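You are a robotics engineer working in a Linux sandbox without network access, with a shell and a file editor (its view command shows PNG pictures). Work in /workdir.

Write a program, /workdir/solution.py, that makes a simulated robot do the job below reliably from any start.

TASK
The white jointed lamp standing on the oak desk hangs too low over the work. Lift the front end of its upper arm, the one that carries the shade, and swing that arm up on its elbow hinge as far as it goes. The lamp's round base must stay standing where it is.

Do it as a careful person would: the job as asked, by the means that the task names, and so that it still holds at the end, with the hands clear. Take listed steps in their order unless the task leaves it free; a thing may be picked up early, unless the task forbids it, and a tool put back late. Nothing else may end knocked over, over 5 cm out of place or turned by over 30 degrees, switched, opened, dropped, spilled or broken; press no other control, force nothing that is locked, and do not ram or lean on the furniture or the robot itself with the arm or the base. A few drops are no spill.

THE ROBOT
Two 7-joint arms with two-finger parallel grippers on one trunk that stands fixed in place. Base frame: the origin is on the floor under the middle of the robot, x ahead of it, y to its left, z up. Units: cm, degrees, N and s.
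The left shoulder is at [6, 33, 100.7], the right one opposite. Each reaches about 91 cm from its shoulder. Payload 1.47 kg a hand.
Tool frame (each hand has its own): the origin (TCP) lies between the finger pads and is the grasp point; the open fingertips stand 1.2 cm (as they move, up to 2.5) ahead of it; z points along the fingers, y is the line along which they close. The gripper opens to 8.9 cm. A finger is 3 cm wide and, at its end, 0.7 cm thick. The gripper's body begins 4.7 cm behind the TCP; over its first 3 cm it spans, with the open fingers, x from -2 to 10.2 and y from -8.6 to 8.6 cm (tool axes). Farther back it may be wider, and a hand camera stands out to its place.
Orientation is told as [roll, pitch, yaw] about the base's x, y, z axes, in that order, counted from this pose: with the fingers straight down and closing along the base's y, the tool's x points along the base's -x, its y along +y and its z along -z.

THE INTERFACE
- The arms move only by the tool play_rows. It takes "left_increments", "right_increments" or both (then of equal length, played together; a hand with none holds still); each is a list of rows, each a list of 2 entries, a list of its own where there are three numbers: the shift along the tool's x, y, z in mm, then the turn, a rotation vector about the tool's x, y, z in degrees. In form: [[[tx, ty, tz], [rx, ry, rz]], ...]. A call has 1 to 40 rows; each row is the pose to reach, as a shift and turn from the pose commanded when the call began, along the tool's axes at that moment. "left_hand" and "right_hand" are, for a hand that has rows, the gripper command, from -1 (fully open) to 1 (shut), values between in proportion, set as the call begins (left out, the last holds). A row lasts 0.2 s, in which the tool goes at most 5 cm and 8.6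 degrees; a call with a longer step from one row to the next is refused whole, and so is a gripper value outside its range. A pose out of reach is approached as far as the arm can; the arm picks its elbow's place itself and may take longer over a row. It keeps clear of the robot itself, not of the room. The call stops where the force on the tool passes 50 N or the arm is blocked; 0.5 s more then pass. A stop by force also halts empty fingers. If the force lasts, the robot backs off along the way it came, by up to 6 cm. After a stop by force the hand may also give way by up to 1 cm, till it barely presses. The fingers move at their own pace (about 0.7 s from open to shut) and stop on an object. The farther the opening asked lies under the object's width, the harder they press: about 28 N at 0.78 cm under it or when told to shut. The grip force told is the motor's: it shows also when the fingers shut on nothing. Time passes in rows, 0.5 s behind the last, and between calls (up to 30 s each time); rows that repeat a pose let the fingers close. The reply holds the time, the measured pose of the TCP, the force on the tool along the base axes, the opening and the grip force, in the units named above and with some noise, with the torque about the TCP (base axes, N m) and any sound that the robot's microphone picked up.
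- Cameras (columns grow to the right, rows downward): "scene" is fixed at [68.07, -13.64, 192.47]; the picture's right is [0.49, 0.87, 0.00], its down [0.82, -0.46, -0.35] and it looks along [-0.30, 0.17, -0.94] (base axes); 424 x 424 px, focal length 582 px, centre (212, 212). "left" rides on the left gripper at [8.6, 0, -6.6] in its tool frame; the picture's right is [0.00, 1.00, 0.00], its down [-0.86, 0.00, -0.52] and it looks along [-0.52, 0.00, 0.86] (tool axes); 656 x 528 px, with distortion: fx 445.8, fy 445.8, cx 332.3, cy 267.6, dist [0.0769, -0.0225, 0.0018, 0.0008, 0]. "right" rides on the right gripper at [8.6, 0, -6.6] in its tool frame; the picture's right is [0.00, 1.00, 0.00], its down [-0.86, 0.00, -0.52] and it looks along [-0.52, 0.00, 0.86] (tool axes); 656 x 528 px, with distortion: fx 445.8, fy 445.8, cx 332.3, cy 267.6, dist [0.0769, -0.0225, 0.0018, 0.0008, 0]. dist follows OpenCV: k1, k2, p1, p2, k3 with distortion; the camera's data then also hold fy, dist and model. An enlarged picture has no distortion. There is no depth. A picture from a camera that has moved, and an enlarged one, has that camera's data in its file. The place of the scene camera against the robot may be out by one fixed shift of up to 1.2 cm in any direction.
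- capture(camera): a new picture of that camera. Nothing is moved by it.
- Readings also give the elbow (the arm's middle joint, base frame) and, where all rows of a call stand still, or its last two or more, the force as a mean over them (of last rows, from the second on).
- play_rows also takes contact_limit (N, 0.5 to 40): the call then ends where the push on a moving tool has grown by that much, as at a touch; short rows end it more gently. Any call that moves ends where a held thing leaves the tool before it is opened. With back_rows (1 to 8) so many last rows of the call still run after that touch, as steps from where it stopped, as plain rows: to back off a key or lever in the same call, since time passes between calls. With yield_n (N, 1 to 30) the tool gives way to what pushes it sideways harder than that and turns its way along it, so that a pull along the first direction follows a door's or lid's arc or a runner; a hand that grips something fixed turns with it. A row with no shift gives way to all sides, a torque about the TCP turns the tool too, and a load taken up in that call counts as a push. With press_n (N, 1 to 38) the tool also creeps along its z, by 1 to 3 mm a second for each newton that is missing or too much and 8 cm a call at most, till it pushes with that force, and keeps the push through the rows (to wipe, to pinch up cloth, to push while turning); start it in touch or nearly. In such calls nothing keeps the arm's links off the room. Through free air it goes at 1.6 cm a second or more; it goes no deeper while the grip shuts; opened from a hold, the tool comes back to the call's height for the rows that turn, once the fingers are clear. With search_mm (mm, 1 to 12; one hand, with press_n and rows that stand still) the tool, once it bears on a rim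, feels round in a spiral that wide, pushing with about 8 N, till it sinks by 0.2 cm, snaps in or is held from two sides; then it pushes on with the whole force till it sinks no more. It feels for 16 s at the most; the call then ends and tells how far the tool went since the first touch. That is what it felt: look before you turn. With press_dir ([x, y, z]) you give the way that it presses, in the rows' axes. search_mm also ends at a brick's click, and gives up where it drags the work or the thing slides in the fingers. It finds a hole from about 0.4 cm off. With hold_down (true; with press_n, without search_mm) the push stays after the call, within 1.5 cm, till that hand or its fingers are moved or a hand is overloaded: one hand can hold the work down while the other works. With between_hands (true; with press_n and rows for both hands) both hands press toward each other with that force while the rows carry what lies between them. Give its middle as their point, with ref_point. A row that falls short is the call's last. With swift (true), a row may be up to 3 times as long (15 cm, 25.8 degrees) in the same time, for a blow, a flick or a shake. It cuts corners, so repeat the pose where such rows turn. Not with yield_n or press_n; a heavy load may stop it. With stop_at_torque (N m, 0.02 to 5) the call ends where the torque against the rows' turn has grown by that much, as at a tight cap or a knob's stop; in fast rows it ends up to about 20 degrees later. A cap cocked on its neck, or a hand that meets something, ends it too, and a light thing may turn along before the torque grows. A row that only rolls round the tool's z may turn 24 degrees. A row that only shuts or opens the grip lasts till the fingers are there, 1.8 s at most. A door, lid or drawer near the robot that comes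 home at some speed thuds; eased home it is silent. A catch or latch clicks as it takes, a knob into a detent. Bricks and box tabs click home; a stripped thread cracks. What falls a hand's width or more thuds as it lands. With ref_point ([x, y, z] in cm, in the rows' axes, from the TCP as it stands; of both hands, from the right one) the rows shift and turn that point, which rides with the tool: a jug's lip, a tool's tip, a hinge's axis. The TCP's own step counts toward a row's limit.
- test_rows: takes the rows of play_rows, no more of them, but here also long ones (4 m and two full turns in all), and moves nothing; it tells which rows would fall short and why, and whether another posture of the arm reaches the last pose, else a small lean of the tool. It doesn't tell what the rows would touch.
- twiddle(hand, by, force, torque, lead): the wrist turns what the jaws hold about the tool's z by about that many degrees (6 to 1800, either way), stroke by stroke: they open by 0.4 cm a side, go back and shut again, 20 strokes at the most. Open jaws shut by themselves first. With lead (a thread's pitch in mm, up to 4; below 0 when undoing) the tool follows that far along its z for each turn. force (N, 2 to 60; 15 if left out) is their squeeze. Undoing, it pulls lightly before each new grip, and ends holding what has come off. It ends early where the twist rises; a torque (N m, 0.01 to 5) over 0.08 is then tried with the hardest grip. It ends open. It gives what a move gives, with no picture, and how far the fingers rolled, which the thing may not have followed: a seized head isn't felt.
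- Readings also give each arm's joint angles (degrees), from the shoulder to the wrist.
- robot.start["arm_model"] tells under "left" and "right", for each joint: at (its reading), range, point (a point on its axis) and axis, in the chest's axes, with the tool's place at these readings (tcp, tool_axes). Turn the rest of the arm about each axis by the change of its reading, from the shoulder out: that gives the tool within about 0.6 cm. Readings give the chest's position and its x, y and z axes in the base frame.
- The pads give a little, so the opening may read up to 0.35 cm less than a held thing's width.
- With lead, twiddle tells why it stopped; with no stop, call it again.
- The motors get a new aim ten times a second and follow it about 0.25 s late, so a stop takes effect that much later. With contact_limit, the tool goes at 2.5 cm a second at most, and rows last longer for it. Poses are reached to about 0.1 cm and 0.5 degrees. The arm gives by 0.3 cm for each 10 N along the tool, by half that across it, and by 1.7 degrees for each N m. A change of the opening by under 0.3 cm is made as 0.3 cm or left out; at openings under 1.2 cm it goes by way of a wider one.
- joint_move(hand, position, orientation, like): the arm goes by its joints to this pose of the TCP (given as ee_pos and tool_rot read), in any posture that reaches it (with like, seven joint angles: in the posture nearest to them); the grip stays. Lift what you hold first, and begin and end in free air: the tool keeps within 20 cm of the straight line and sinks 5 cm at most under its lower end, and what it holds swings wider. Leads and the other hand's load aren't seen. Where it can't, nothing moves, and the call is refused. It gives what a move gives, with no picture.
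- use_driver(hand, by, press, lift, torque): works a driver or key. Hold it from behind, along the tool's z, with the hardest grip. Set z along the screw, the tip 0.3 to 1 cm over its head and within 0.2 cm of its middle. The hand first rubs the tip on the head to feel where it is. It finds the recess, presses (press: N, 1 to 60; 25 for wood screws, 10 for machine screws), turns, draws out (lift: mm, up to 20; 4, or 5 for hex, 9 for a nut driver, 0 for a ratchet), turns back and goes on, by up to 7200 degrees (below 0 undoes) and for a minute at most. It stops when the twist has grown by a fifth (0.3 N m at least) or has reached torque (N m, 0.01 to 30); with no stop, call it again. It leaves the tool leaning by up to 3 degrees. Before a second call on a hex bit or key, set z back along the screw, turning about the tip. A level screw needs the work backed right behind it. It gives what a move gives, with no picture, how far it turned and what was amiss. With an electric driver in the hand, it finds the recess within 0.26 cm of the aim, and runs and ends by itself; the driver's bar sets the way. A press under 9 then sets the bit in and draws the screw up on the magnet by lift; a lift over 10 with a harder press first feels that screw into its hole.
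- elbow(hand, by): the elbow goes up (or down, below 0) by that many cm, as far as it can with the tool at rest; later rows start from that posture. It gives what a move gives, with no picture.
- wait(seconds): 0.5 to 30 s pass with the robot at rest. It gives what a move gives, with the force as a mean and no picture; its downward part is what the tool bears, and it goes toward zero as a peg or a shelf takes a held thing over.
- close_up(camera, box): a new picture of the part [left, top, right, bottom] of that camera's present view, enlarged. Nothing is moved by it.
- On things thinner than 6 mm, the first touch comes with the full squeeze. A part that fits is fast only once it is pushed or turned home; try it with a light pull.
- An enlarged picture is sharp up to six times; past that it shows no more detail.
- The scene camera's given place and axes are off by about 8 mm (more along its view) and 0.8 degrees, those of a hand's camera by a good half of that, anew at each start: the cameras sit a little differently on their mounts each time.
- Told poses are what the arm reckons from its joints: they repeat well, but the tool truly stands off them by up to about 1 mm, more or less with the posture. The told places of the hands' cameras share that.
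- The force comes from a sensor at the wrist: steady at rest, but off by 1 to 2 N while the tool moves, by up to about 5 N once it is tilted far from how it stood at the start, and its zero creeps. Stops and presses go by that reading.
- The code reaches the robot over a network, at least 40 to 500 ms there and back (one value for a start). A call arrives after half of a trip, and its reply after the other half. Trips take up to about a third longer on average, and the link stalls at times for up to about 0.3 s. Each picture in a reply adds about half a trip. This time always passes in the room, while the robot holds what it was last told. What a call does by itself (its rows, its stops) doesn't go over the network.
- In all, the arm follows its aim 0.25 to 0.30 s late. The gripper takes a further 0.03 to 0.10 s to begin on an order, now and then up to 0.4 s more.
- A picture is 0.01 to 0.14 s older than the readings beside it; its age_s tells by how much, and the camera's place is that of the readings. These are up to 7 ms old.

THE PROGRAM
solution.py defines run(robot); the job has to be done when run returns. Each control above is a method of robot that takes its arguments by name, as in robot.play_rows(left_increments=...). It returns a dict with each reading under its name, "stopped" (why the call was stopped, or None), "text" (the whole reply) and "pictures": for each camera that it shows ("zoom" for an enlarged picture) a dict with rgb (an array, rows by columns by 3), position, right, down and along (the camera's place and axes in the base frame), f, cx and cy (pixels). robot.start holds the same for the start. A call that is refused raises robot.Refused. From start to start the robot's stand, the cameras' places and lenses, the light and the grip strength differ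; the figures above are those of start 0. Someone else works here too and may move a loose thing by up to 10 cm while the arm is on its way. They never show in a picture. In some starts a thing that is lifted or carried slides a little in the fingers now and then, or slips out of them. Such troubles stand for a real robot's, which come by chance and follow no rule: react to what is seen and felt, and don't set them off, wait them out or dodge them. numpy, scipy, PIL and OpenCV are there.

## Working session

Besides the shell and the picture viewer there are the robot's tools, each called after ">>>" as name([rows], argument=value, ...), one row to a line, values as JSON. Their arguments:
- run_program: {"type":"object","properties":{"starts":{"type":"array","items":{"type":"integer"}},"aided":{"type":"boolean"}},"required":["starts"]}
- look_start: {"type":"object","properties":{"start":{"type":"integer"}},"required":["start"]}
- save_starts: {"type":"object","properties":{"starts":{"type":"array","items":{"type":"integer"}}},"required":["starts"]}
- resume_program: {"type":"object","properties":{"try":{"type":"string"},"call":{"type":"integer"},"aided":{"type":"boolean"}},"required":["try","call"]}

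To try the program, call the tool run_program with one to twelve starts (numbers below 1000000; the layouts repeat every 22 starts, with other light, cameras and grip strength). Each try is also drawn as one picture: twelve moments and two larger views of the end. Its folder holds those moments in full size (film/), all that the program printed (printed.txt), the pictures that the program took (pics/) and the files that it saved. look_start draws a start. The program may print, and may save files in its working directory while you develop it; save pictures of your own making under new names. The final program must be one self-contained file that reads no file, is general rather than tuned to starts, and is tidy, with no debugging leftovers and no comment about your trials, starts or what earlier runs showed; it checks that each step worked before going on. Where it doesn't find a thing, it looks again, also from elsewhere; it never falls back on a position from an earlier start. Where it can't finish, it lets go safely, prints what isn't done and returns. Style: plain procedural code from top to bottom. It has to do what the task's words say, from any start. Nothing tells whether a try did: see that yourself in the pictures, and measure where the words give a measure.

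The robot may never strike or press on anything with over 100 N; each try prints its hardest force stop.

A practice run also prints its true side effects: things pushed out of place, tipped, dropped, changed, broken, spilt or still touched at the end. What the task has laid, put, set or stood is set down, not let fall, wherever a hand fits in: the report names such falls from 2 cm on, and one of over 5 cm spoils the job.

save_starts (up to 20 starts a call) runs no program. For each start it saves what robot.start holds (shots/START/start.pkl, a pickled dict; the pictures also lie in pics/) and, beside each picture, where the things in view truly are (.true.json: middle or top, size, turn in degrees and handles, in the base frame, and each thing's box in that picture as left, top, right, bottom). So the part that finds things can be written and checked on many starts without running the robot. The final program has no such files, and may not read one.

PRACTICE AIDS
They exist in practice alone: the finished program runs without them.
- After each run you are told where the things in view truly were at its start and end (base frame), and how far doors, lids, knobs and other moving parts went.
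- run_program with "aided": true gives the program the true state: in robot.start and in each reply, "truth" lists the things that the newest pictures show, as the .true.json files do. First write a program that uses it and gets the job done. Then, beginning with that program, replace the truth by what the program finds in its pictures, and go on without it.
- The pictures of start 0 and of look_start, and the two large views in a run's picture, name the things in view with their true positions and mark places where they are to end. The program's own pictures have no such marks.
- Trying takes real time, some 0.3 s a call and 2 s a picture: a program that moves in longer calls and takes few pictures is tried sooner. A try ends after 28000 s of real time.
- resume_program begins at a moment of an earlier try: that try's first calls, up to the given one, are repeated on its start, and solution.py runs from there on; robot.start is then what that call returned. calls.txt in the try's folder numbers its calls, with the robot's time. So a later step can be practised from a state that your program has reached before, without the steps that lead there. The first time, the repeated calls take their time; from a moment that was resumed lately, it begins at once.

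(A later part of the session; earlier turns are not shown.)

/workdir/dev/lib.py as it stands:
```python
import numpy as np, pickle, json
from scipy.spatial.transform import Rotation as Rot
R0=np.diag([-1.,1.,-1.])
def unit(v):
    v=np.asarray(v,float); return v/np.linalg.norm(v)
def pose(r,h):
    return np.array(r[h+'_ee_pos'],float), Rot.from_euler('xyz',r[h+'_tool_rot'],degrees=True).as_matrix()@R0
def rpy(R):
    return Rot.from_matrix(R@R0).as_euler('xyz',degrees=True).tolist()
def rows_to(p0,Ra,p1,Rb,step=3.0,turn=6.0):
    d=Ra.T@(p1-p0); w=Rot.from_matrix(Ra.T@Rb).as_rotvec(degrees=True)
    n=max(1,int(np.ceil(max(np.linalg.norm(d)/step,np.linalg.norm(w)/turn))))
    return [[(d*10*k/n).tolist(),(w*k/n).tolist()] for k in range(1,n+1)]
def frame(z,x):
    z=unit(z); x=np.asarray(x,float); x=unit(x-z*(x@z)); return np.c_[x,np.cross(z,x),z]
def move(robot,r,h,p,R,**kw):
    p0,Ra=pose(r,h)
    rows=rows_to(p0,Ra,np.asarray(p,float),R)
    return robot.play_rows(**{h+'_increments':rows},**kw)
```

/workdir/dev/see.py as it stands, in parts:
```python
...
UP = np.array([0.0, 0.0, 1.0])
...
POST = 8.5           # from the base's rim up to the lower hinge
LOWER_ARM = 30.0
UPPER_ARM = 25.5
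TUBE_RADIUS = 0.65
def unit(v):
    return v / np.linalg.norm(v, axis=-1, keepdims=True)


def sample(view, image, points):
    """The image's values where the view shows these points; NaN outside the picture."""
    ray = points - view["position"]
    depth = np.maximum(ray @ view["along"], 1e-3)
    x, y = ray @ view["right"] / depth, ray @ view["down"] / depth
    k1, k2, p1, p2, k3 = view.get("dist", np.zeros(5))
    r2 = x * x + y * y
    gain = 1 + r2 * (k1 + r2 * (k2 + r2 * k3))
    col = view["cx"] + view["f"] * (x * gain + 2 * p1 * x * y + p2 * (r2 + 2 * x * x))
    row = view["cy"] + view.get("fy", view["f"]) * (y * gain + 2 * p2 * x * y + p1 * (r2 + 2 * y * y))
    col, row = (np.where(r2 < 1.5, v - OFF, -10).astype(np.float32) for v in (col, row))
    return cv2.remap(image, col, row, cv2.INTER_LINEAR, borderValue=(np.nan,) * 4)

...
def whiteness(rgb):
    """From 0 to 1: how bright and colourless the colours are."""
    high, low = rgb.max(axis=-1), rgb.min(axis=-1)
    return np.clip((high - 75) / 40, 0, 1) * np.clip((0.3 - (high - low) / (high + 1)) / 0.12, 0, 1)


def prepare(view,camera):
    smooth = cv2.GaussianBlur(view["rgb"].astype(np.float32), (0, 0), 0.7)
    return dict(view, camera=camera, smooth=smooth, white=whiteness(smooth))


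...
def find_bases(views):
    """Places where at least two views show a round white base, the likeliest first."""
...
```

```bash
cd /workdir; cat >> dev/see.py <<'E'


def direction(heading, pitch):
    """The unit vector with this compass heading and this rise over the level (degrees)."""
    heading, pitch = np.broadcast_arrays(np.radians(heading), np.radians(pitch))
    return np.stack([np.cos(pitch) * np.cos(heading), np.cos(pitch) * np.sin(heading), np.sin(pitch)], axis=-1)


def tubes(lamp):
    """The elbow, and the directions from it along the upper and the lower arm."""
    return lamp[:3], {"upper": direction(lamp[3], lamp[4]), "lower": -direction(lamp[3], 90 - lamp[5])}


def guess_lamp(views, base):
    """The lamp's pose over this base that best covers white in the views, and how well it does."""
    heading, rise, lean = (a.ravel() for a in np.meshgrid(np.arange(0, 360, 3.0), np.arange(-21, 70, 3.0), np.arange(-6, 21, 3.0)))
    lower, upper = direction(heading, 90 - lean), direction(heading, rise)
    elbow = base + POST * UP + LOWER_ARM * lower
    along = np.linspace(0.1, 0.9, 10)[:, None]
    shade = elbow + (UPPER_ARM + 2.5) * upper + 7 * direction(heading, rise - 90)
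    ball = 4.5 * np.vstack([np.eye(3), -np.eye(3)])
    score = np.zeros(len(elbow))
    for view in views:
        size = int(view["f"] / np.linalg.norm(base + 35 * UP - view["position"]))
        thin = view["white"] - cv2.morphologyEx(view["white"], cv2.MORPH_OPEN, np.ones((3 * size, 3 * size)))
        thin = cv2.GaussianBlur(thin, (0, 0), 0.8 * size) * 1.7
        for image, points in ((thin, elbow[:, None] + along * UPPER_ARM * upper[:, None]),
                              (thin, elbow[:, None] - along * LOWER_ARM * lower[:, None]),
                              (view["white"], shade[:, None] + ball)):
            score += np.nan_to_num(sample(view, image, points.swapaxes(0,1)[:, :32000]) if 0 else sample(view, image, points.reshape(-1, 120, 3)).reshape(len(elbow), -1)).mean(axis=1)
    best = score.argmax()
    return np.r_[elbow[best], heading[best], rise[best], lean[best]], score[best] / (3 * len(views))


def best_line(strength, ends, shifts):
    """The straight line down a strip, its ends shifted from `ends` by any of `shifts`, that gathers most strength."""
    first, last = (a.ravel() for a in np.meshgrid(ends[0] + shifts, ends[1] + shifts))
    share = np.linspace(0, 1, len(strength))
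    cols = np.arange(strength.shape[1])
    total = sum(np.interp(first + t * (last - first), cols, row) for t, row in zip(share, strength))
    best = total.argmax()
    return np.array([first[best], last[best]]), total[best] / len(strength)


def find_tube(view, start, end, reach):
    """Two points that the view shows on the middle of the tube expected from start to end, or None."""
    line = start + np.linspace(0, 1, 60)[:, None] * (end - start)
    across = unit(np.cross(end - start, start - view["position"]))
    blur = max(0.03, np.linalg.norm(line[30] - view["position"]) / view["f"])
    step = blur / 2
    offsets = np.arange(-reach - 2 * TUBE_RADIUS, reach + 2 * TUBE_RADIUS, step)
    shown = np.isfinite(sample(view, view["white"], line[:, None] + np.array([[-1.0], [1.0]]) * across)).all(axis=1)
    if shown.sum() < 20:
        return None
    line = line[shown]
    strip = sample(view, view["smooth"], line[:, None] + offsets[:, None] * across)
    slope = np.gradient(cv2.GaussianBlur(strip, (9, 1), 1.2), axis=1)
    edge = np.nan_to_num(np.linalg.norm(slope, axis=2))
    edge = edge / (edge + 6)
    half = int(round(TUBE_RADIUS / step))
    wide = cv2.dilate(edge, np.ones((1, 3)))
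    pair = np.sqrt(np.roll(wide, half, axis=1) * np.roll(wide, -half, axis=1)) * np.nan_to_num(whiteness(strip))
    middle = -offsets[0] / step
    ends, strength = best_line(pair, (middle, middle), np.arange(-reach / step, reach / step, 1.5))
    sides = [best_line(edge, ends + side * half, np.arange(-3, 3.1, 0.2))[0] for side in (-1, 1)]
    ends = offsets[0] + step * np.mean(sides, axis=0)
    global LAST
    LAST=(strength,(sides[1]-sides[0])*step,shown.sum())
    if strength < 0.25:
        return None
    return line[[0, -1]] + ends[:, None] * across

SPANS = {"upper": (2.5, 22.0), "lower": (2.5, 26.0)}
def sight(view, lamp, reach):
    """The tubes that the view shows near this lamp's: a list of (view, tube's name, two points)."""
    elbow, along = tubes(lamp)
    found=[]
    for name in along:
        points=find_tube(view, *(elbow + s * along[name] for s in SPANS[name]), reach)
        if VERBOSE: print('     ',view['camera'],name,np.round(LAST[0],2),LAST[1].round(2),LAST[2])
        if points is not None: found.append((view,name,points))
    return found
VERBOSE=False

def fit_lamp(lamp, sightings):
    """The lamp's pose that agrees best with the sightings, each camera's seat on its mount being fitted too."""
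    def misses(x):
        elbow, along = tubes(x[:6])
        out = []
        for view, name, points in sightings:
            mount = x[6:12] if view["camera"] == "left" else x[12:]
            axes = np.array([view["right"], view["down"], view["along"]])
            eye = view["position"] + 0.28 * mount[:3] @ axes
            rays = Rotation.from_rotvec(0.27 * mount[3:] @ axes, degrees=True).apply(points - view["position"])
            out.extend(unit(np.cross(rays, along[name])) @ (elbow - eye) / 0.06)
        return np.r_[out, x[6:], (x[:6] - lamp) / 10]
    fit = least_squares(misses, np.r_[lamp, np.zeros(12)])
    return fit.x[:6], 0.06 * np.abs(fit.fun[:2 * len(sightings)]).max(), fit
E
cat > dev/t2.py <<'E'
import sys,pickle,json,time,glob; sys.path.insert(0,'dev')
import see
from see import *
np.set_printoptions(suppress=True,precision=2,linewidth=200)
see.OFF=float(sys.argv[1]); see.VERBOSE=len(sys.argv)>2
for f in sorted(glob.glob('runs/008*/views.pkl')):
    P,S,out=pickle.load(open(f,'rb'))
    V={(t,c):prepare(v,c) for t,c,v in out}
    true=np.r_[P,360-129.8,11.3,-2.6]
    u=direction(true[3],true[4]); ax=unit(np.cross(u,UP)); n=np.cross(ax,u)
    def rep(tag,l,m): 
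        e=l[:3]-P; print('  ',tag,'along %.2f perp %.2f depth %.2f'%(e@u,e@n,e@ax),l[3:]-true[3:],'miss %.2f'%m)
    t=time.time()
    ov=[V['over',c] for c in ('left','right','scene')]
    bs=find_bases(ov)
    gs=[guess_lamp(ov,b) for b,q in bs]
    print(f,[(b-P+[0.9,1.1,38],round(float(q),2),round(g[1],2)) for (b,q),g in zip(bs,gs)],time.time()-t)
    lamp=max(gs,key=lambda g:g[1])[0]; rep('guess',lamp,0)
    for reach in (3,1):
        si=[s for v in ov[:2] for s in sight(v,lamp,reach)]
        lamp,m,_=fit_lamp(lamp,si)
    rep('over %d'%len(si),lamp,m)
    si0=list(si)
    for tag in ('stand','near','side'):
        si+=sight(V[tag,'left'],lamp,1.5)
        lamp,m,fit=fit_lamp(lamp,si); rep(tag+' %d'%len(si),lamp,m)
    print('    mount',fit.x[6:])
E
python dev/t2.py 0.5 v | head -60;  python dev/t2.py 0.5 | grep -e side -e mount; python dev/t2.py 0 | grep -e side -e mount
```

```text
runs/008_start0/views.pkl [(array([-1. ,  0. ,  1.3]), 0.86, np.float64(0.84)), (array([-15. , -22. ,  29.3]), 0.44, np.float64(0.27)), (array([  5. , -18. ,   5.3]), 0.41, np.float64(0.41))] 1.1172993183135986
   guess along 0.83 perp 1.63 depth 0.78 [ 0.8 -5.3 -0.4] miss 0.00
      left upper 0.84 [1.19 1.2 ] 60
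      left lower 0.83 [1.17 1.02] 60
      right upper 0.85 [1.22 1.18] 60
      right lower 0.87 [1.06 1.05] 60
      left upper 0.84 [1.26 1.19] 60
      left lower 0.85 [1.12 1.04] 60
      right upper 0.85 [1.23 1.16] 60
      right lower 0.88 [1.07 1.06] 60
   over 4 along -0.08 perp -0.02 depth 0.25 [ 0.25 -0.53 -0.18] miss 0.03
      left upper 0.58 [1.09 1.15] 60
      left lower 0.58 [1.09 1.15] 60
   stand 5 along 0.43 perp 0.34 depth 0.59 [-0.11 -0.34 -0.26] miss 0.04
      left upper 0.35 [1.32 1.32] 32
      left lower 0.35 [1.32 1.32] 32
   near 6 along 0.42 perp 0.32 depth 0.54 [-0.03 -0.38 -0.27] miss 0.04
      left upper 0.74 [1.16 1.13] 60
      left lower 0.81 [1.12 1.12] 60
   side 8 along 0.21 perp 0.22 depth 0.29 [-0.28 -0.22 -0.15] miss 0.05
    mount [-0.8   1.98 -0.31  0.37  0.55  0.19 -0.1  -0.14  0.03  0.1  -0.62 -0.64]
runs/008_start1/views.pkl [(array([-2. ,  0. ,  1.3]), 0.82, np.float64(0.79)), (array([ 13. , -20. ,  -3.7]), 0.53, np.float64(0.48)), (array([-17. , -23. ,  29.3]), 0.46, np.float64(0.33))] 0.9976990222930908
   guess along 3.00 perp 1.24 depth 1.52 [ 6.8 -8.3  2.6] miss 0.00
      left upper 0.81 [1.2 1.3] 60
      left lower 0.85 [0.94 0.85] 60
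      right upper 0.76 [1.23 1.34] 60
      right lower 0.87 [1.06 1.11] 60
      left upper 0.82 [1.22 1.23] 60
      left lower 0.85 [0.87 0.89] 60
      right upper 0.83 [1.34 1.23] 60
      right lower 0.86 [1.11 1.11] 60
   over 4 along 0.97 perp -0.20 depth 0.54 [-0.52  0.04  0.03] miss 0.03
      left upper 0.57 [1.09 1.12] 60
      left lower 0.57 [1.09 1.12] 60
   stand 5 along 0.99 perp -0.18 depth 0.57 [ 0.29 -0.45  0.09] miss 0.03
      left upper 0.35 [1.26 1.2 ] 33
      left lower 0.35 [1.26 1.2 ] 33
   near 6 along 1.08 perp -0.15 depth 0.65 [ 0.72 -0.67  0.11] miss 0.03
      left upper 0.78 [1.15 1.17] 60
      left lower 0.8 [1.14 1.16] 60
   side 8 along 0.44 perp -0.23 depth 0.05 [ 0.06 -0.36  0.09] miss 0.04
    mount [-0.17  1.05  0.1  -0.98  1.14  0.16 -0.25 -0.26  0.04  0.46 -0.61 -0.66]
runs/008_start2/views.pkl [(array([-1. ,  0. ,  1.3]), 0.84, np.float64(0.84)), (array([  9. , -20. ,   2.3]), 0.44, np.float64(0.53)), (array([  5. , -19. ,  27.3]), 0.43, np.float64(0.37))] 0.981696605682373
   guess along 0.83 perp 1.63 depth 0.78 [ 0.8 -5.3 -0.4] miss 0.00
      left upper 0.85 [1.21 1.22] 60
      left lower 0.85 [1.05 1.03] 60
      right upper 0.83 [1.1  1.22] 60
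      right lower 0.86 [1.02 1.13] 60
      left upper 0.85 [1.24 1.19] 60
      left lower 0.85 [1.04 1.04] 60
      right upper 0.85 [1.22 1.15] 60
      right lower 0.87 [1.09 1.09] 60
   over 4 along 0.75 perp 0.50 depth 0.71 [-0.84  0.56 -0.51] miss 0.01
      left upper 0.59 [1.11 1.13] 60
      left lower 0.59 [1.11 1.13] 60
   stand 5 along 0.21 perp 0.15 depth 0.43 [ 0.25 -0.14 -0.34] miss 0.02
      left upper 0.57 [1.22 1.2 ] 34
      left lower 0.57 [1.22 1.2 ] 34
   near 6 along 0.18 perp 0.13 depth 0.35 [ 0.34 -0.2  -0.35] miss 0.02
      left upper 0.81 [1.14 1.15] 60
   side 8 along 0.21 perp 0.22 depth 0.29 [-0.28 -0.22 -0.15] miss 0.05
    mount [-0.8   1.98 -0.31  0.37  0.55  0.19 -0.1  -0.14  0.03  0.1  -0.62 -0.64]
   side 8 along 0.44 perp -0.23 depth 0.05 [ 0.06 -0.36  0.09] miss 0.04
    mount [-0.17  1.05  0.1  -0.98  1.14  0.16 -0.25 -0.26  0.04  0.46 -0.61 -0.66]
   side 8 along -0.07 perp 0.18 depth 0.12 [-0.02 -0.11 -0.34] miss 0.05
    mount [ 0.65 -2.14  0.79 -0.25  0.34 -0.16 -0.65  1.02 -0.18 -0.93 -0.32  0.38]
   side 8 along 0.09 perp -0.05 depth 0.00 [-0.12 -0.   -0.37] miss 0.05
    mount [ 0.03 -0.03  0.11 -2.01 -0.12 -0.03  0.34 -0.45  0.09  0.41  0.08 -0.34]
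   side 8 along 0.22 perp -0.05 depth -0.39 [ 0.05 -0.33 -0.38] miss 0.04
    mount [ 0.58  0.13 -0.24  0.62 -0.19  0.56  0.45 -0.78  0.15  1.19  0.91  0.21]
   side 8 along 0.09 perp -0.17 depth -0.30 [-1.18  0.34 -0.56] miss 0.10
    mount [-0.38  0.34 -0.8   0.82 -1.17  0.35 -0.8   0.87 -0.17 -0.8  -0.77  0.04]
   side 8 along 0.19 perp 0.18 depth 0.20 [-0.23 -0.21 -0.16] miss 0.04
    mount [-0.95  2.05 -0.22  0.25  0.85  0.02 -0.04 -0.08  0.02 -0.1  -0.64 -0.58]
   side 8 along 0.40 perp -0.31 depth 0.00 [-0.89  0.14 -0.01] miss 0.03
    mount [-0.1   1.13  0.13 -0.92  1.26 -0.12 -0.17 -0.4   0.06  0.4  -0.56 -0.46]
   side 8 along -0.03 perp 0.15 depth 0.15 [ 0.01 -0.1  -0.4 ] miss 0.04
    mount [ 0.59 -2.13  0.78 -0.25  0.4  -0.14 -0.64  1.1  -0.2  -0.9  -0.05  0.59]
   side 8 along 0.18 perp -0.09 depth 0.04 [-0.01 -0.02 -0.37] miss 0.05
    mount [-0.05 -0.01  0.17 -2.07 -0.04 -0.06  0.41 -0.42  0.09  0.42  0.2  -0.33]
   side 8 along 0.20 perp -0.10 depth -0.55 [-0.12 -0.28 -0.35] miss 0.03
    mount [ 0.42  0.16 -0.1   0.38  0.17  0.5   0.43 -0.67  0.13  1.06  0.78  0.05]
   side 8 along 0.29 perp -0.09 depth 0.01 [-0.46 -0.01 -0.36] miss 0.04
    mount [-0.9   0.41 -0.34  0.83 -0.4   0.32 -0.3   1.12 -0.2  -0.86 -0.21 -0.3 ]
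```

```bash
cd /workdir; cat > dev/cov.py <<'E'
import sys; sys.path.insert(0,'dev')
from see import *
from lib import frame
np.set_printoptions(suppress=True,precision=2,linewidth=200)
CAM=np.array([8.6,0,-6.6]); TILT=Rotation.from_euler('y',31.2,degrees=True).as_matrix()
lamp=np.array([70.9,2.1,112.7,230.2,11.3,-2.7]); P,al=tubes(lamp); u=al['upper']; ax=unit(np.cross(u,UP)); n=np.cross(ax,u); fw=direction(lamp[3],0)
def vw(eye,Rc,c): return dict(position=eye,right=Rc[:,1],down=-Rc[:,0],along=Rc[:,2],camera=c,f=445.8,cx=332,cy=267)
def aimv(eye,t,xd,c='left'): return vw(np.array(eye,float),frame(t-np.array(eye),xd),c)
def toolv(p,R): return vw(p+R@CAM,R@TILT.T,'left')
img=np.ones((528,656),np.float32); cv2.fillPoly(img,[np.array([[125,340],[160,345],[178,425],[140,528],[0,528],[0,500]]),np.array([[535,340],[565,345],[656,460],[656,528],[550,528],[508,425]])],np.nan)
def sights(v):
    o=[]
    for k in al:
        line=P+np.linspace(*SPANS[k],60)[:,None]*al[k]
        ok=np.isfinite(sample(v,img,line[:,None]))[:,0]
        if ok.sum()>=20: o.append((v,k,line[ok][[0,-1]]))
    return o
def ev(tag,vs):
    si=[s for v in vs for s in sights(v)]
    l,m,fit=fit_lamp(lamp,si); C=np.linalg.inv(fit.jac.T@fit.jac)
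    print(tag,len(si),np.array([np.sqrt(d@C[:3,:3]@d) for d in (u,n,ax)]),np.sqrt(np.diag(C)[3:6]))
B=P+[-0.9,-1.1,-36]
ov=[aimv([20,17,142],B+[-5,0,27],-UP),aimv([20,-17,142],B+[-5,0,27],-UP,'right')]
Rg=frame(-ax,-u); near=toolv(P+20*u+9*ax,Rg)
for roll in (0,30,45,60,90):
  for el,dist in ((29,38),(20,32)):
    for r,dz in ((6,6),(0,6),(-2,4)):
        tg=P+7*u-7*UP
        xd=-UP*np.cos(np.radians(roll))+fw*np.sin(np.radians(roll))
        side=aimv(tg+dist*(ax*np.cos(np.radians(el))+UP*np.sin(np.radians(el))),tg,xd)
        ev(f'roll {roll} el {el} r {r}',ov+[side,toolv(P+r*u+22*ax+dz*UP,Rg),near])
E
python dev/cov.py
```

```text
roll 0 el 29 r 6 8 [0.19 0.21 0.23] [0.65 0.33 0.26]
roll 0 el 29 r 0 9 [0.12 0.17 0.22] [0.62 0.31 0.25]
roll 0 el 29 r -2 9 [0.11 0.17 0.23] [0.58 0.28 0.25]
roll 0 el 20 r 6 8 [0.2  0.19 0.22] [0.63 0.31 0.27]
roll 0 el 20 r 0 9 [0.12 0.14 0.21] [0.59 0.29 0.26]
roll 0 el 20 r -2 9 [0.11 0.14 0.22] [0.56 0.27 0.25]
roll 30 el 29 r 6 8 [0.21 0.11 0.29] [0.65 0.32 0.27]
roll 30 el 29 r 0 9 [0.1  0.1  0.19] [0.61 0.3  0.26]
roll 30 el 29 r -2 9 [0.09 0.1  0.19] [0.57 0.27 0.25]
roll 30 el 20 r 6 8 [0.23 0.12 0.27] [0.61 0.3  0.27]
roll 30 el 20 r 0 9 [0.1  0.09 0.17] [0.57 0.28 0.26]
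roll 30 el 20 r -2 9 [0.1  0.09 0.18] [0.54 0.26 0.26]
roll 45 el 29 r 6 8 [0.2  0.09 0.32] [0.65 0.32 0.26]
roll 45 el 29 r 0 9 [0.09 0.09 0.18] [0.61 0.29 0.25]
roll 45 el 29 r -2 9 [0.08 0.09 0.18] [0.56 0.27 0.25]
roll 45 el 20 r 6 8 [0.23 0.09 0.3 ] [0.6  0.29 0.27]
roll 45 el 20 r 0 9 [0.09 0.08 0.16] [0.57 0.27 0.26]
roll 45 el 20 r -2 9 [0.09 0.08 0.16] [0.54 0.26 0.26]
roll 60 el 29 r 6 8 [0.2  0.09 0.35] [0.65 0.31 0.26]
roll 60 el 29 r 0 9 [0.08 0.08 0.17] [0.6  0.29 0.25]
roll 60 el 29 r -2 9 [0.07 0.08 0.17] [0.56 0.27 0.25]
roll 60 el 20 r 6 8 [0.22 0.07 0.32] [0.6  0.29 0.27]
roll 60 el 20 r 0 9 [0.08 0.07 0.16] [0.56 0.27 0.26]
roll 60 el 20 r -2 9 [0.08 0.07 0.16] [0.54 0.25 0.25]
roll 90 el 29 r 6 8 [0.19 0.11 0.37] [0.65 0.31 0.26]
roll 90 el 29 r 0 9 [0.07 0.07 0.16] [0.6  0.28 0.25]
roll 90 el 29 r -2 9 [0.07 0.06 0.15] [0.56 0.26 0.24]
roll 90 el 20 r 6 8 [0.21 0.08 0.35] [0.6  0.29 0.26]
roll 90 el 20 r 0 9 [0.07 0.06 0.14] [0.56 0.26 0.25]
roll 90 el 20 r -2 9 [0.07 0.06 0.14] [0.53 0.25 0.25]
```

```bash
cd /workdir; ls; ls dev runs | head -80; cat dev/lib.py; cat dev/see.py
```

```text
dev
pics
runs
shots
solution.py
start0
dev:
cov.py
ik.py
ik2.py
lib.py
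list.py
m.png
m2.png
mont.py
scenes0.png
scenes1.png
see.py
t1.py
t2.py

runs:
002_start1
004_start0
005_start0
006_start0
007_start0
007_start1
007_start2
008_start0
008_start1
008_start2
008_start3
008_start4
008_start5
009_start2
import numpy as np, pickle, json
from scipy.spatial.transform import Rotation as Rot
R0=np.diag([-1.,1.,-1.])
def unit(v):
    v=np.asarray(v,float); return v/np.linalg.norm(v)
def pose(r,h):
    return np.array(r[h+'_ee_pos'],float), Rot.from_euler('xyz',r[h+'_tool_rot'],degrees=True).as_matrix()@R0
def rpy(R):
    return Rot.from_matrix(R@R0).as_euler('xyz',degrees=True).tolist()
def rows_to(p0,Ra,p1,Rb,step=3.0,turn=6.0):
    d=Ra.T@(p1-p0); w=Rot.from_matrix(Ra.T@Rb).as_rotvec(degrees=True)
    n=max(1,int(np.ceil(max(np.linalg.norm(d)/step,np.linalg.norm(w)/turn))))
    return [[(d*10*k/n).tolist(),(w*k/n).tolist()] for k in range(1,n+1)]
def frame(z,x):
    z=unit(z); x=np.asarray(x,float); x=unit(x-z*(x@z)); return np.c_[x,np.cross(z,x),z]
def move(robot,r,h,p,R,**kw):
    p0,Ra=pose(r,h)
    rows=rows_to(p0,Ra,np.asarray(p,float),R)
    return robot.play_rows(**{h+'_increments':rows},**kw)
import cv2
import numpy as np
from scipy.optimize import least_squares
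from scipy.spatial.transform import Rotation

UP = np.array([0.0, 0.0, 1.0])

# The lamp's build (cm).
BASE_RADIUS = 7.8
POST = 8.5           # from the base's rim up to the lower hinge
LOWER_ARM = 30.0
UPPER_ARM = 25.5
TUBE_RADIUS = 0.65


def unit(v):
    return v / np.linalg.norm(v, axis=-1, keepdims=True)


def sample(view, image, points):
    """The image's values where the view shows these points; NaN outside the picture."""
    ray = points - view["position"]
    depth = np.maximum(ray @ view["along"], 1e-3)
    x, y = ray @ view["right"] / depth, ray @ view["down"] / depth
    k1, k2, p1, p2, k3 = view.get("dist", np.zeros(5))
    r2 = x * x + y * y
    gain = 1 + r2 * (k1 + r2 * (k2 + r2 * k3))
    col = view["cx"] + view["f"] * (x * gain + 2 * p1 * x * y + p2 * (r2 + 2 * x * x))
    row = view["cy"] + view.get("fy", view["f"]) * (y * gain + 2 * p2 * x * y + p1 * (r2 + 2 * y * y))
    col, row = (np.where(r2 < 1.5, v - OFF, -10).astype(np.float32) for v in (col, row))
    return cv2.remap(image, col, row, cv2.INTER_LINEAR, borderValue=(np.nan,) * 4)

OFF=0.5
def whiteness(rgb):
    """From 0 to 1: how bright and colourless the colours are."""
    high, low = rgb.max(axis=-1), rgb.min(axis=-1)
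    return np.clip((high - 75) / 40, 0, 1) * np.clip((0.3 - (high - low) / (high + 1)) / 0.12, 0, 1)


def prepare(view,camera):
    smooth = cv2.GaussianBlur(view["rgb"].astype(np.float32), (0, 0), 0.7)
    return dict(view, camera=camera, smooth=smooth, white=whiteness(smooth))


def disc_score(view, xs, ys, z):
    """For each place of a level grid: how much it looks like the middle of a white disc of the base's size."""
    step = xs[1] - xs[0]
    span = np.arange(-int((BASE_RADIUS + 3) / step), int((BASE_RADIUS + 3) / step) + 1) * step
    radius = np.hypot(*np.meshgrid(span, span))
    white = sample(view, view["white"], np.stack(np.broadcast_arrays(xs[:, None], ys, z), axis=-1))
    seen = np.isfinite(white).astype(np.float32)
    white = np.nan_to_num(white)
    means, shares = [], []
    for zone in (radius < BASE_RADIUS, (radius >= BASE_RADIUS) & (radius < BASE_RADIUS + 2.5)):
        kernel = (zone / zone.sum()).astype(np.float32)
        shares.append(cv2.filter2D(seen, -1, kernel, borderType=cv2.BORDER_CONSTANT))
        means.append(cv2.filter2D(white, -1, kernel, borderType=cv2.BORDER_CONSTANT) / np.maximum(shares[-1], 0.1))
    return np.where(shares[1] > 0.7, means[0] - means[1], np.nan)


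def find_bases(views):
    """Places where at least two views show a round white base, the likeliest first."""
    xs, ys, zs = np.arange(20.0, 120), np.arange(-70.0, 70), np.arange(50.0, 105)
    scores = np.array([[disc_score(view, xs, ys, z) for z in zs] for view in views])
    score = np.sort(np.nan_to_num(scores), axis=0)[-2:]
    score = 0.3 * score[1] + 0.7 * score[0]
    bases = []
    while score.max() > 0.3 and len(bases) < 3:
        k, i, j = np.unravel_index(score.argmax(), score.shape)
        bases.append((np.array([xs[i], ys[j], zs[k]]),score.max()))
        score[max(k - 15, 0):k + 16, max(i - 10, 0):i + 11, max(j - 10, 0):j + 11] = 0
    return bases


def direction(heading, pitch):
    """The unit vector with this compass heading and this rise over the level (degrees)."""
    heading, pitch = np.broadcast_arrays(np.radians(heading), np.radians(pitch))
    return np.stack([np.cos(pitch) * np.cos(heading), np.cos(pitch) * np.sin(heading), np.sin(pitch)], axis=-1)


def tubes(lamp):
    """The elbow, and the directions from it along the upper and the lower arm."""
    return lamp[:3], {"upper": direction(lamp[3], lamp[4]), "lower": -direction(lamp[3], 90 - lamp[5])}


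def guess_lamp(views, base):
    """The lamp's pose over this base that best covers white in the views, and how well it does."""
    heading, rise, lean = (a.ravel() for a in np.meshgrid(np.arange(0, 360, 3.0), np.arange(-21, 70, 3.0), np.arange(-6, 21, 3.0)))
    lower, upper = direction(heading, 90 - lean), direction(heading, rise)
    elbow = base + POST * UP + LOWER_ARM * lower
    along = np.linspace(0.1, 0.9, 10)[:, None]
    shade = elbow + (UPPER_ARM + 2.5) * upper + 7 * direction(heading, rise - 90)
    ball = 4.5 * np.vstack([np.eye(3), -np.eye(3)])
    score = np.zeros(len(elbow))
    for view in views:
        size = int(view["f"] / np.linalg.norm(base + 35 * UP - view["position"]))
        thin = view["white"] - cv2.morphologyEx(view["white"], cv2.MORPH_OPEN, np.ones((3 * size, 3 * size)))
        thin = cv2.GaussianBlur(thin, (0, 0), 0.8 * size) * 1.7
        for image, points in ((thin, elbow[:, None] + along * UPPER_ARM * upper[:, None]),
                              (thin, elbow[:, None] - along * LOWER_ARM * lower[:, None]),
                              (view["white"], shade[:, None] + ball)):
            score += np.nan_to_num(sample(view, image, points.swapaxes(0,1)[:, :32000]) if 0 else sample(view, image, points.reshape(-1, 120, 3)).reshape(len(elbow), -1)).mean(axis=1)
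    best = score.argmax()
    return np.r_[elbow[best], heading[best], rise[best], lean[best]], score[best] / (3 * len(views))


def best_line(strength, ends, shifts):
    """The straight line down a strip, its ends shifted from `ends` by any of `shifts`, that gathers most strength."""
    first, last = (a.ravel() for a in np.meshgrid(ends[0] + shifts, ends[1] + shifts))
    share = np.linspace(0, 1, len(strength))
    cols = np.arange(strength.shape[1])
    total = sum(np.interp(first + t * (last - first), cols, row) for t, row in zip(share, strength))
    best = total.argmax()
    return np.array([first[best], last[best]]), total[best] / len(strength)


def find_tube(view, start, end, reach):
    """Two points that the view shows on the middle of the tube expected from start to end, or None."""
    line = start + np.linspace(0, 1, 60)[:, None] * (end - start)
    across = unit(np.cross(end - start, start - view["position"]))
    blur = max(0.03, np.linalg.norm(line[30] - view["position"]) / view["f"])
    step = blur / 2
    offsets = np.arange(-reach - 2 * TUBE_RADIUS, reach + 2 * TUBE_RADIUS, step)
    shown = np.isfinite(sample(view, view["white"], line[:, None] + np.array([[-1.0], [1.0]]) * across)).all(axis=1)
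    if shown.sum() < 20:
        return None
    line = line[shown]
    strip = sample(view, view["smooth"], line[:, None] + offsets[:, None] * across)
    slope = np.gradient(cv2.GaussianBlur(strip, (9, 1), 1.2), axis=1)
    edge = np.nan_to_num(np.linalg.norm(slope, axis=2))
    edge = edge / (edge + 6)
    half = int(round(TUBE_RADIUS / step))
    wide = cv2.dilate(edge, np.ones((1, 3)))
    pair = np.sqrt(np.roll(wide, half, axis=1) * np.roll(wide, -half, axis=1)) * np.nan_to_num(whiteness(strip))
    middle = -offsets[0] / step
    ends, strength = best_line(pair, (middle, middle), np.arange(-reach / step, reach / step, 1.5))
    sides = [best_line(edge, ends + side * half, np.arange(-3, 3.1, 0.2))[0] for side in (-1, 1)]
    ends = offsets[0] + step * np.mean(sides, axis=0)
    global LAST
    LAST=(strength,(sides[1]-sides[0])*step,shown.sum())
    if strength < 0.25:
        return None
    return line[[0, -1]] + ends[:, None] * across

SPANS = {"upper": (2.5, 22.0), "lower": (2.5, 26.0)}
def sight(view, lamp, reach):
    """The tubes that the view shows near this lamp's: a list of (view, tube's name, two points)."""
    elbow, along = tubes(lamp)
    found=[]
    for name in along:
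        points=find_tube(view, *(elbow + s * along[name] for s in SPANS[name]), reach)
        if VERBOSE: print('     ',view['camera'],name,np.round(LAST[0],2),LAST[1].round(2),LAST[2])
        if points is not None: found.append((view,name,points))
    return found
VERBOSE=False

def fit_lamp(lamp, sightings):
    """The lamp's pose that agrees best with the sightings, each camera's seat on its mount being fitted too."""
    def misses(x):
        elbow, along = tubes(x[:6])
        out = []
        for view, name, points in sightings:
            mount = x[6:12] if view["camera"] == "left" else x[12:]
            axes = np.array([view["right"], view["down"], view["along"]])
            eye = view["position"] + 0.28 * mount[:3] @ axes
            rays = Rotation.from_rotvec(0.27 * mount[3:] @ axes, degrees=True).apply(points - view["position"])
            out.extend(unit(np.cross(rays, along[name])) @ (elbow - eye) / 0.06)
        return np.r_[out, x[6:], (x[:6] - lamp) / 10]
    fit = least_squares(misses, np.r_[lamp, np.zeros(12)])
    return fit.x[:6], 0.06 * np.abs(fit.fun[:2 * len(sightings)]).max(), fit
```

```bash
cd /workdir; cat solution.py; cat dev/t2.py; cat dev/t1.py; cat dev/mont.py
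```

```text
import numpy as np, pickle, json
from scipy.spatial.transform import Rotation as Rot
R0=np.diag([-1.,1.,-1.])
def unit(v):
    v=np.asarray(v,float); return v/np.linalg.norm(v)
def pose(r,h):
    return np.array(r[h+'_ee_pos'],float), Rot.from_euler('xyz',r[h+'_tool_rot'],degrees=True).as_matrix()@R0
def rpy(R):
    return Rot.from_matrix(R@R0).as_euler('xyz',degrees=True).tolist()
def rows_to(p0,Ra,p1,Rb,step=3.0,turn=6.0):
    d=Ra.T@(p1-p0); w=Rot.from_matrix(Ra.T@Rb).as_rotvec(degrees=True)
    n=max(1,int(np.ceil(max(np.linalg.norm(d)/step,np.linalg.norm(w)/turn))))
    return [[(d*10*k/n).tolist(),(w*k/n).tolist()] for k in range(1,n+1)]
def frame(z,x):
    z=unit(z); x=np.asarray(x,float); x=unit(x-z*(x@z)); return np.c_[x,np.cross(z,x),z]
def move(robot,r,h,p,R,**kw):
    p0,Ra=pose(r,h)
    rows=rows_to(p0,Ra,np.asarray(p,float),R)
    return robot.play_rows(**{h+'_increments':rows},**kw)
def run(robot):
    r=robot.start
    def tr():
        q=robot.capture(camera='right')
        T={t['name']:t for t in q['truth']}
        print('   ',[(k[:9],T[k].get('now',T[k].get('tilt')),T[k].get('pivot',T[k]['centre']),T[k].get('axis')) for k in ('upper lamp arm','lower lamp arm','desk lamp','lamp shade') if k in T])
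    def show(r): print(r['t'],r['left_ee_pos'],r['left_tool_rot'],r['left_wrist_force'],r['left_ft_torque'],r['left_width'],r['left_finger_force'],r['stopped'],r['left_joint angles'])
    show(r); tr()
    r=robot.play_rows(left_increments=[[[0,0,0],[0,0,0]]]*4,left_hand=0); show(r); print(r['text']); tr()
    robot.capture(camera='left')
    r=robot.wait(seconds=1); show(r); tr()
    for k in range(5):
        r=robot.play_rows(left_increments=[[[0,0,-20],[0,0,0]]]); show(r); tr()
import sys,pickle,json,time,glob; sys.path.insert(0,'dev')
import see
from see import *
np.set_printoptions(suppress=True,precision=2,linewidth=200)
see.OFF=float(sys.argv[1]); see.VERBOSE=len(sys.argv)>2
for f in sorted(glob.glob('runs/008*/views.pkl')):
    P,S,out=pickle.load(open(f,'rb'))
    V={(t,c):prepare(v,c) for t,c,v in out}
    true=np.r_[P,360-129.8,11.3,-2.6]
    u=direction(true[3],true[4]); ax=unit(np.cross(u,UP)); n=np.cross(ax,u)
    def rep(tag,l,m): 
        e=l[:3]-P; print('  ',tag,'along %.2f perp %.2f depth %.2f'%(e@u,e@n,e@ax),l[3:]-true[3:],'miss %.2f'%m)
    t=time.time()
    ov=[V['over',c] for c in ('left','right','scene')]
    bs=find_bases(ov)
    gs=[guess_lamp(ov,b) for b,q in bs]
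    print(f,[(b-P+[0.9,1.1,38],round(float(q),2),round(g[1],2)) for (b,q),g in zip(bs,gs)],time.time()-t)
    lamp=max(gs,key=lambda g:g[1])[0]; rep('guess',lamp,0)
    for reach in (3,1):
        si=[s for v in ov[:2] for s in sight(v,lamp,reach)]
        lamp,m,_=fit_lamp(lamp,si)
    rep('over %d'%len(si),lamp,m)
    si0=list(si)
    for tag in ('stand','near','side'):
        si+=sight(V[tag,'left'],lamp,1.5)
        lamp,m,fit=fit_lamp(lamp,si); rep(tag+' %d'%len(si),lamp,m)
    print('    mount',fit.x[6:])
import sys,pickle,json,time; sys.path.insert(0,'dev')
from see import *
for s in range(40):
    d=pickle.load(open(f'shots/{s}/start.pkl','rb'))
    P=[t for t in json.load(open(f'shots/{s}/pics/000_scene.true.json'))['things'] if t['name']=='upper lamp arm'][0]['pivot']
    B=np.array(P)+[-0.9,-1.1,-112.7]
    t=time.time()
    b=find_bases([prepare(v,c) for c,v in d['pictures'].items()])
    print(s,[((p-B).round(1).tolist(),round(float(q),2)) for p,q in b],round(time.time()-t,2))
import sys
from PIL import Image, ImageDraw
out=sys.argv[1]; n=int(sys.argv[2]); fs=sys.argv[3:]
ims=[Image.open(f).convert('RGB') for f in fs]
w=max(i.width for i in ims); h=max(i.height for i in ims)
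W=Image.new('RGB',(w*n,h*((len(ims)+n-1)//n)))
for k,(i,f) in enumerate(zip(ims,fs)):
    ImageDraw.Draw(i).text((4,4),f[-34:],fill=(255,255,0)); W.paste(i,(w*(k%n),h*(k//n)))
if W.width>2000: W=W.resize((2000,int(W.height*2000/W.width)),Image.LANCZOS)
W.save(out)
```

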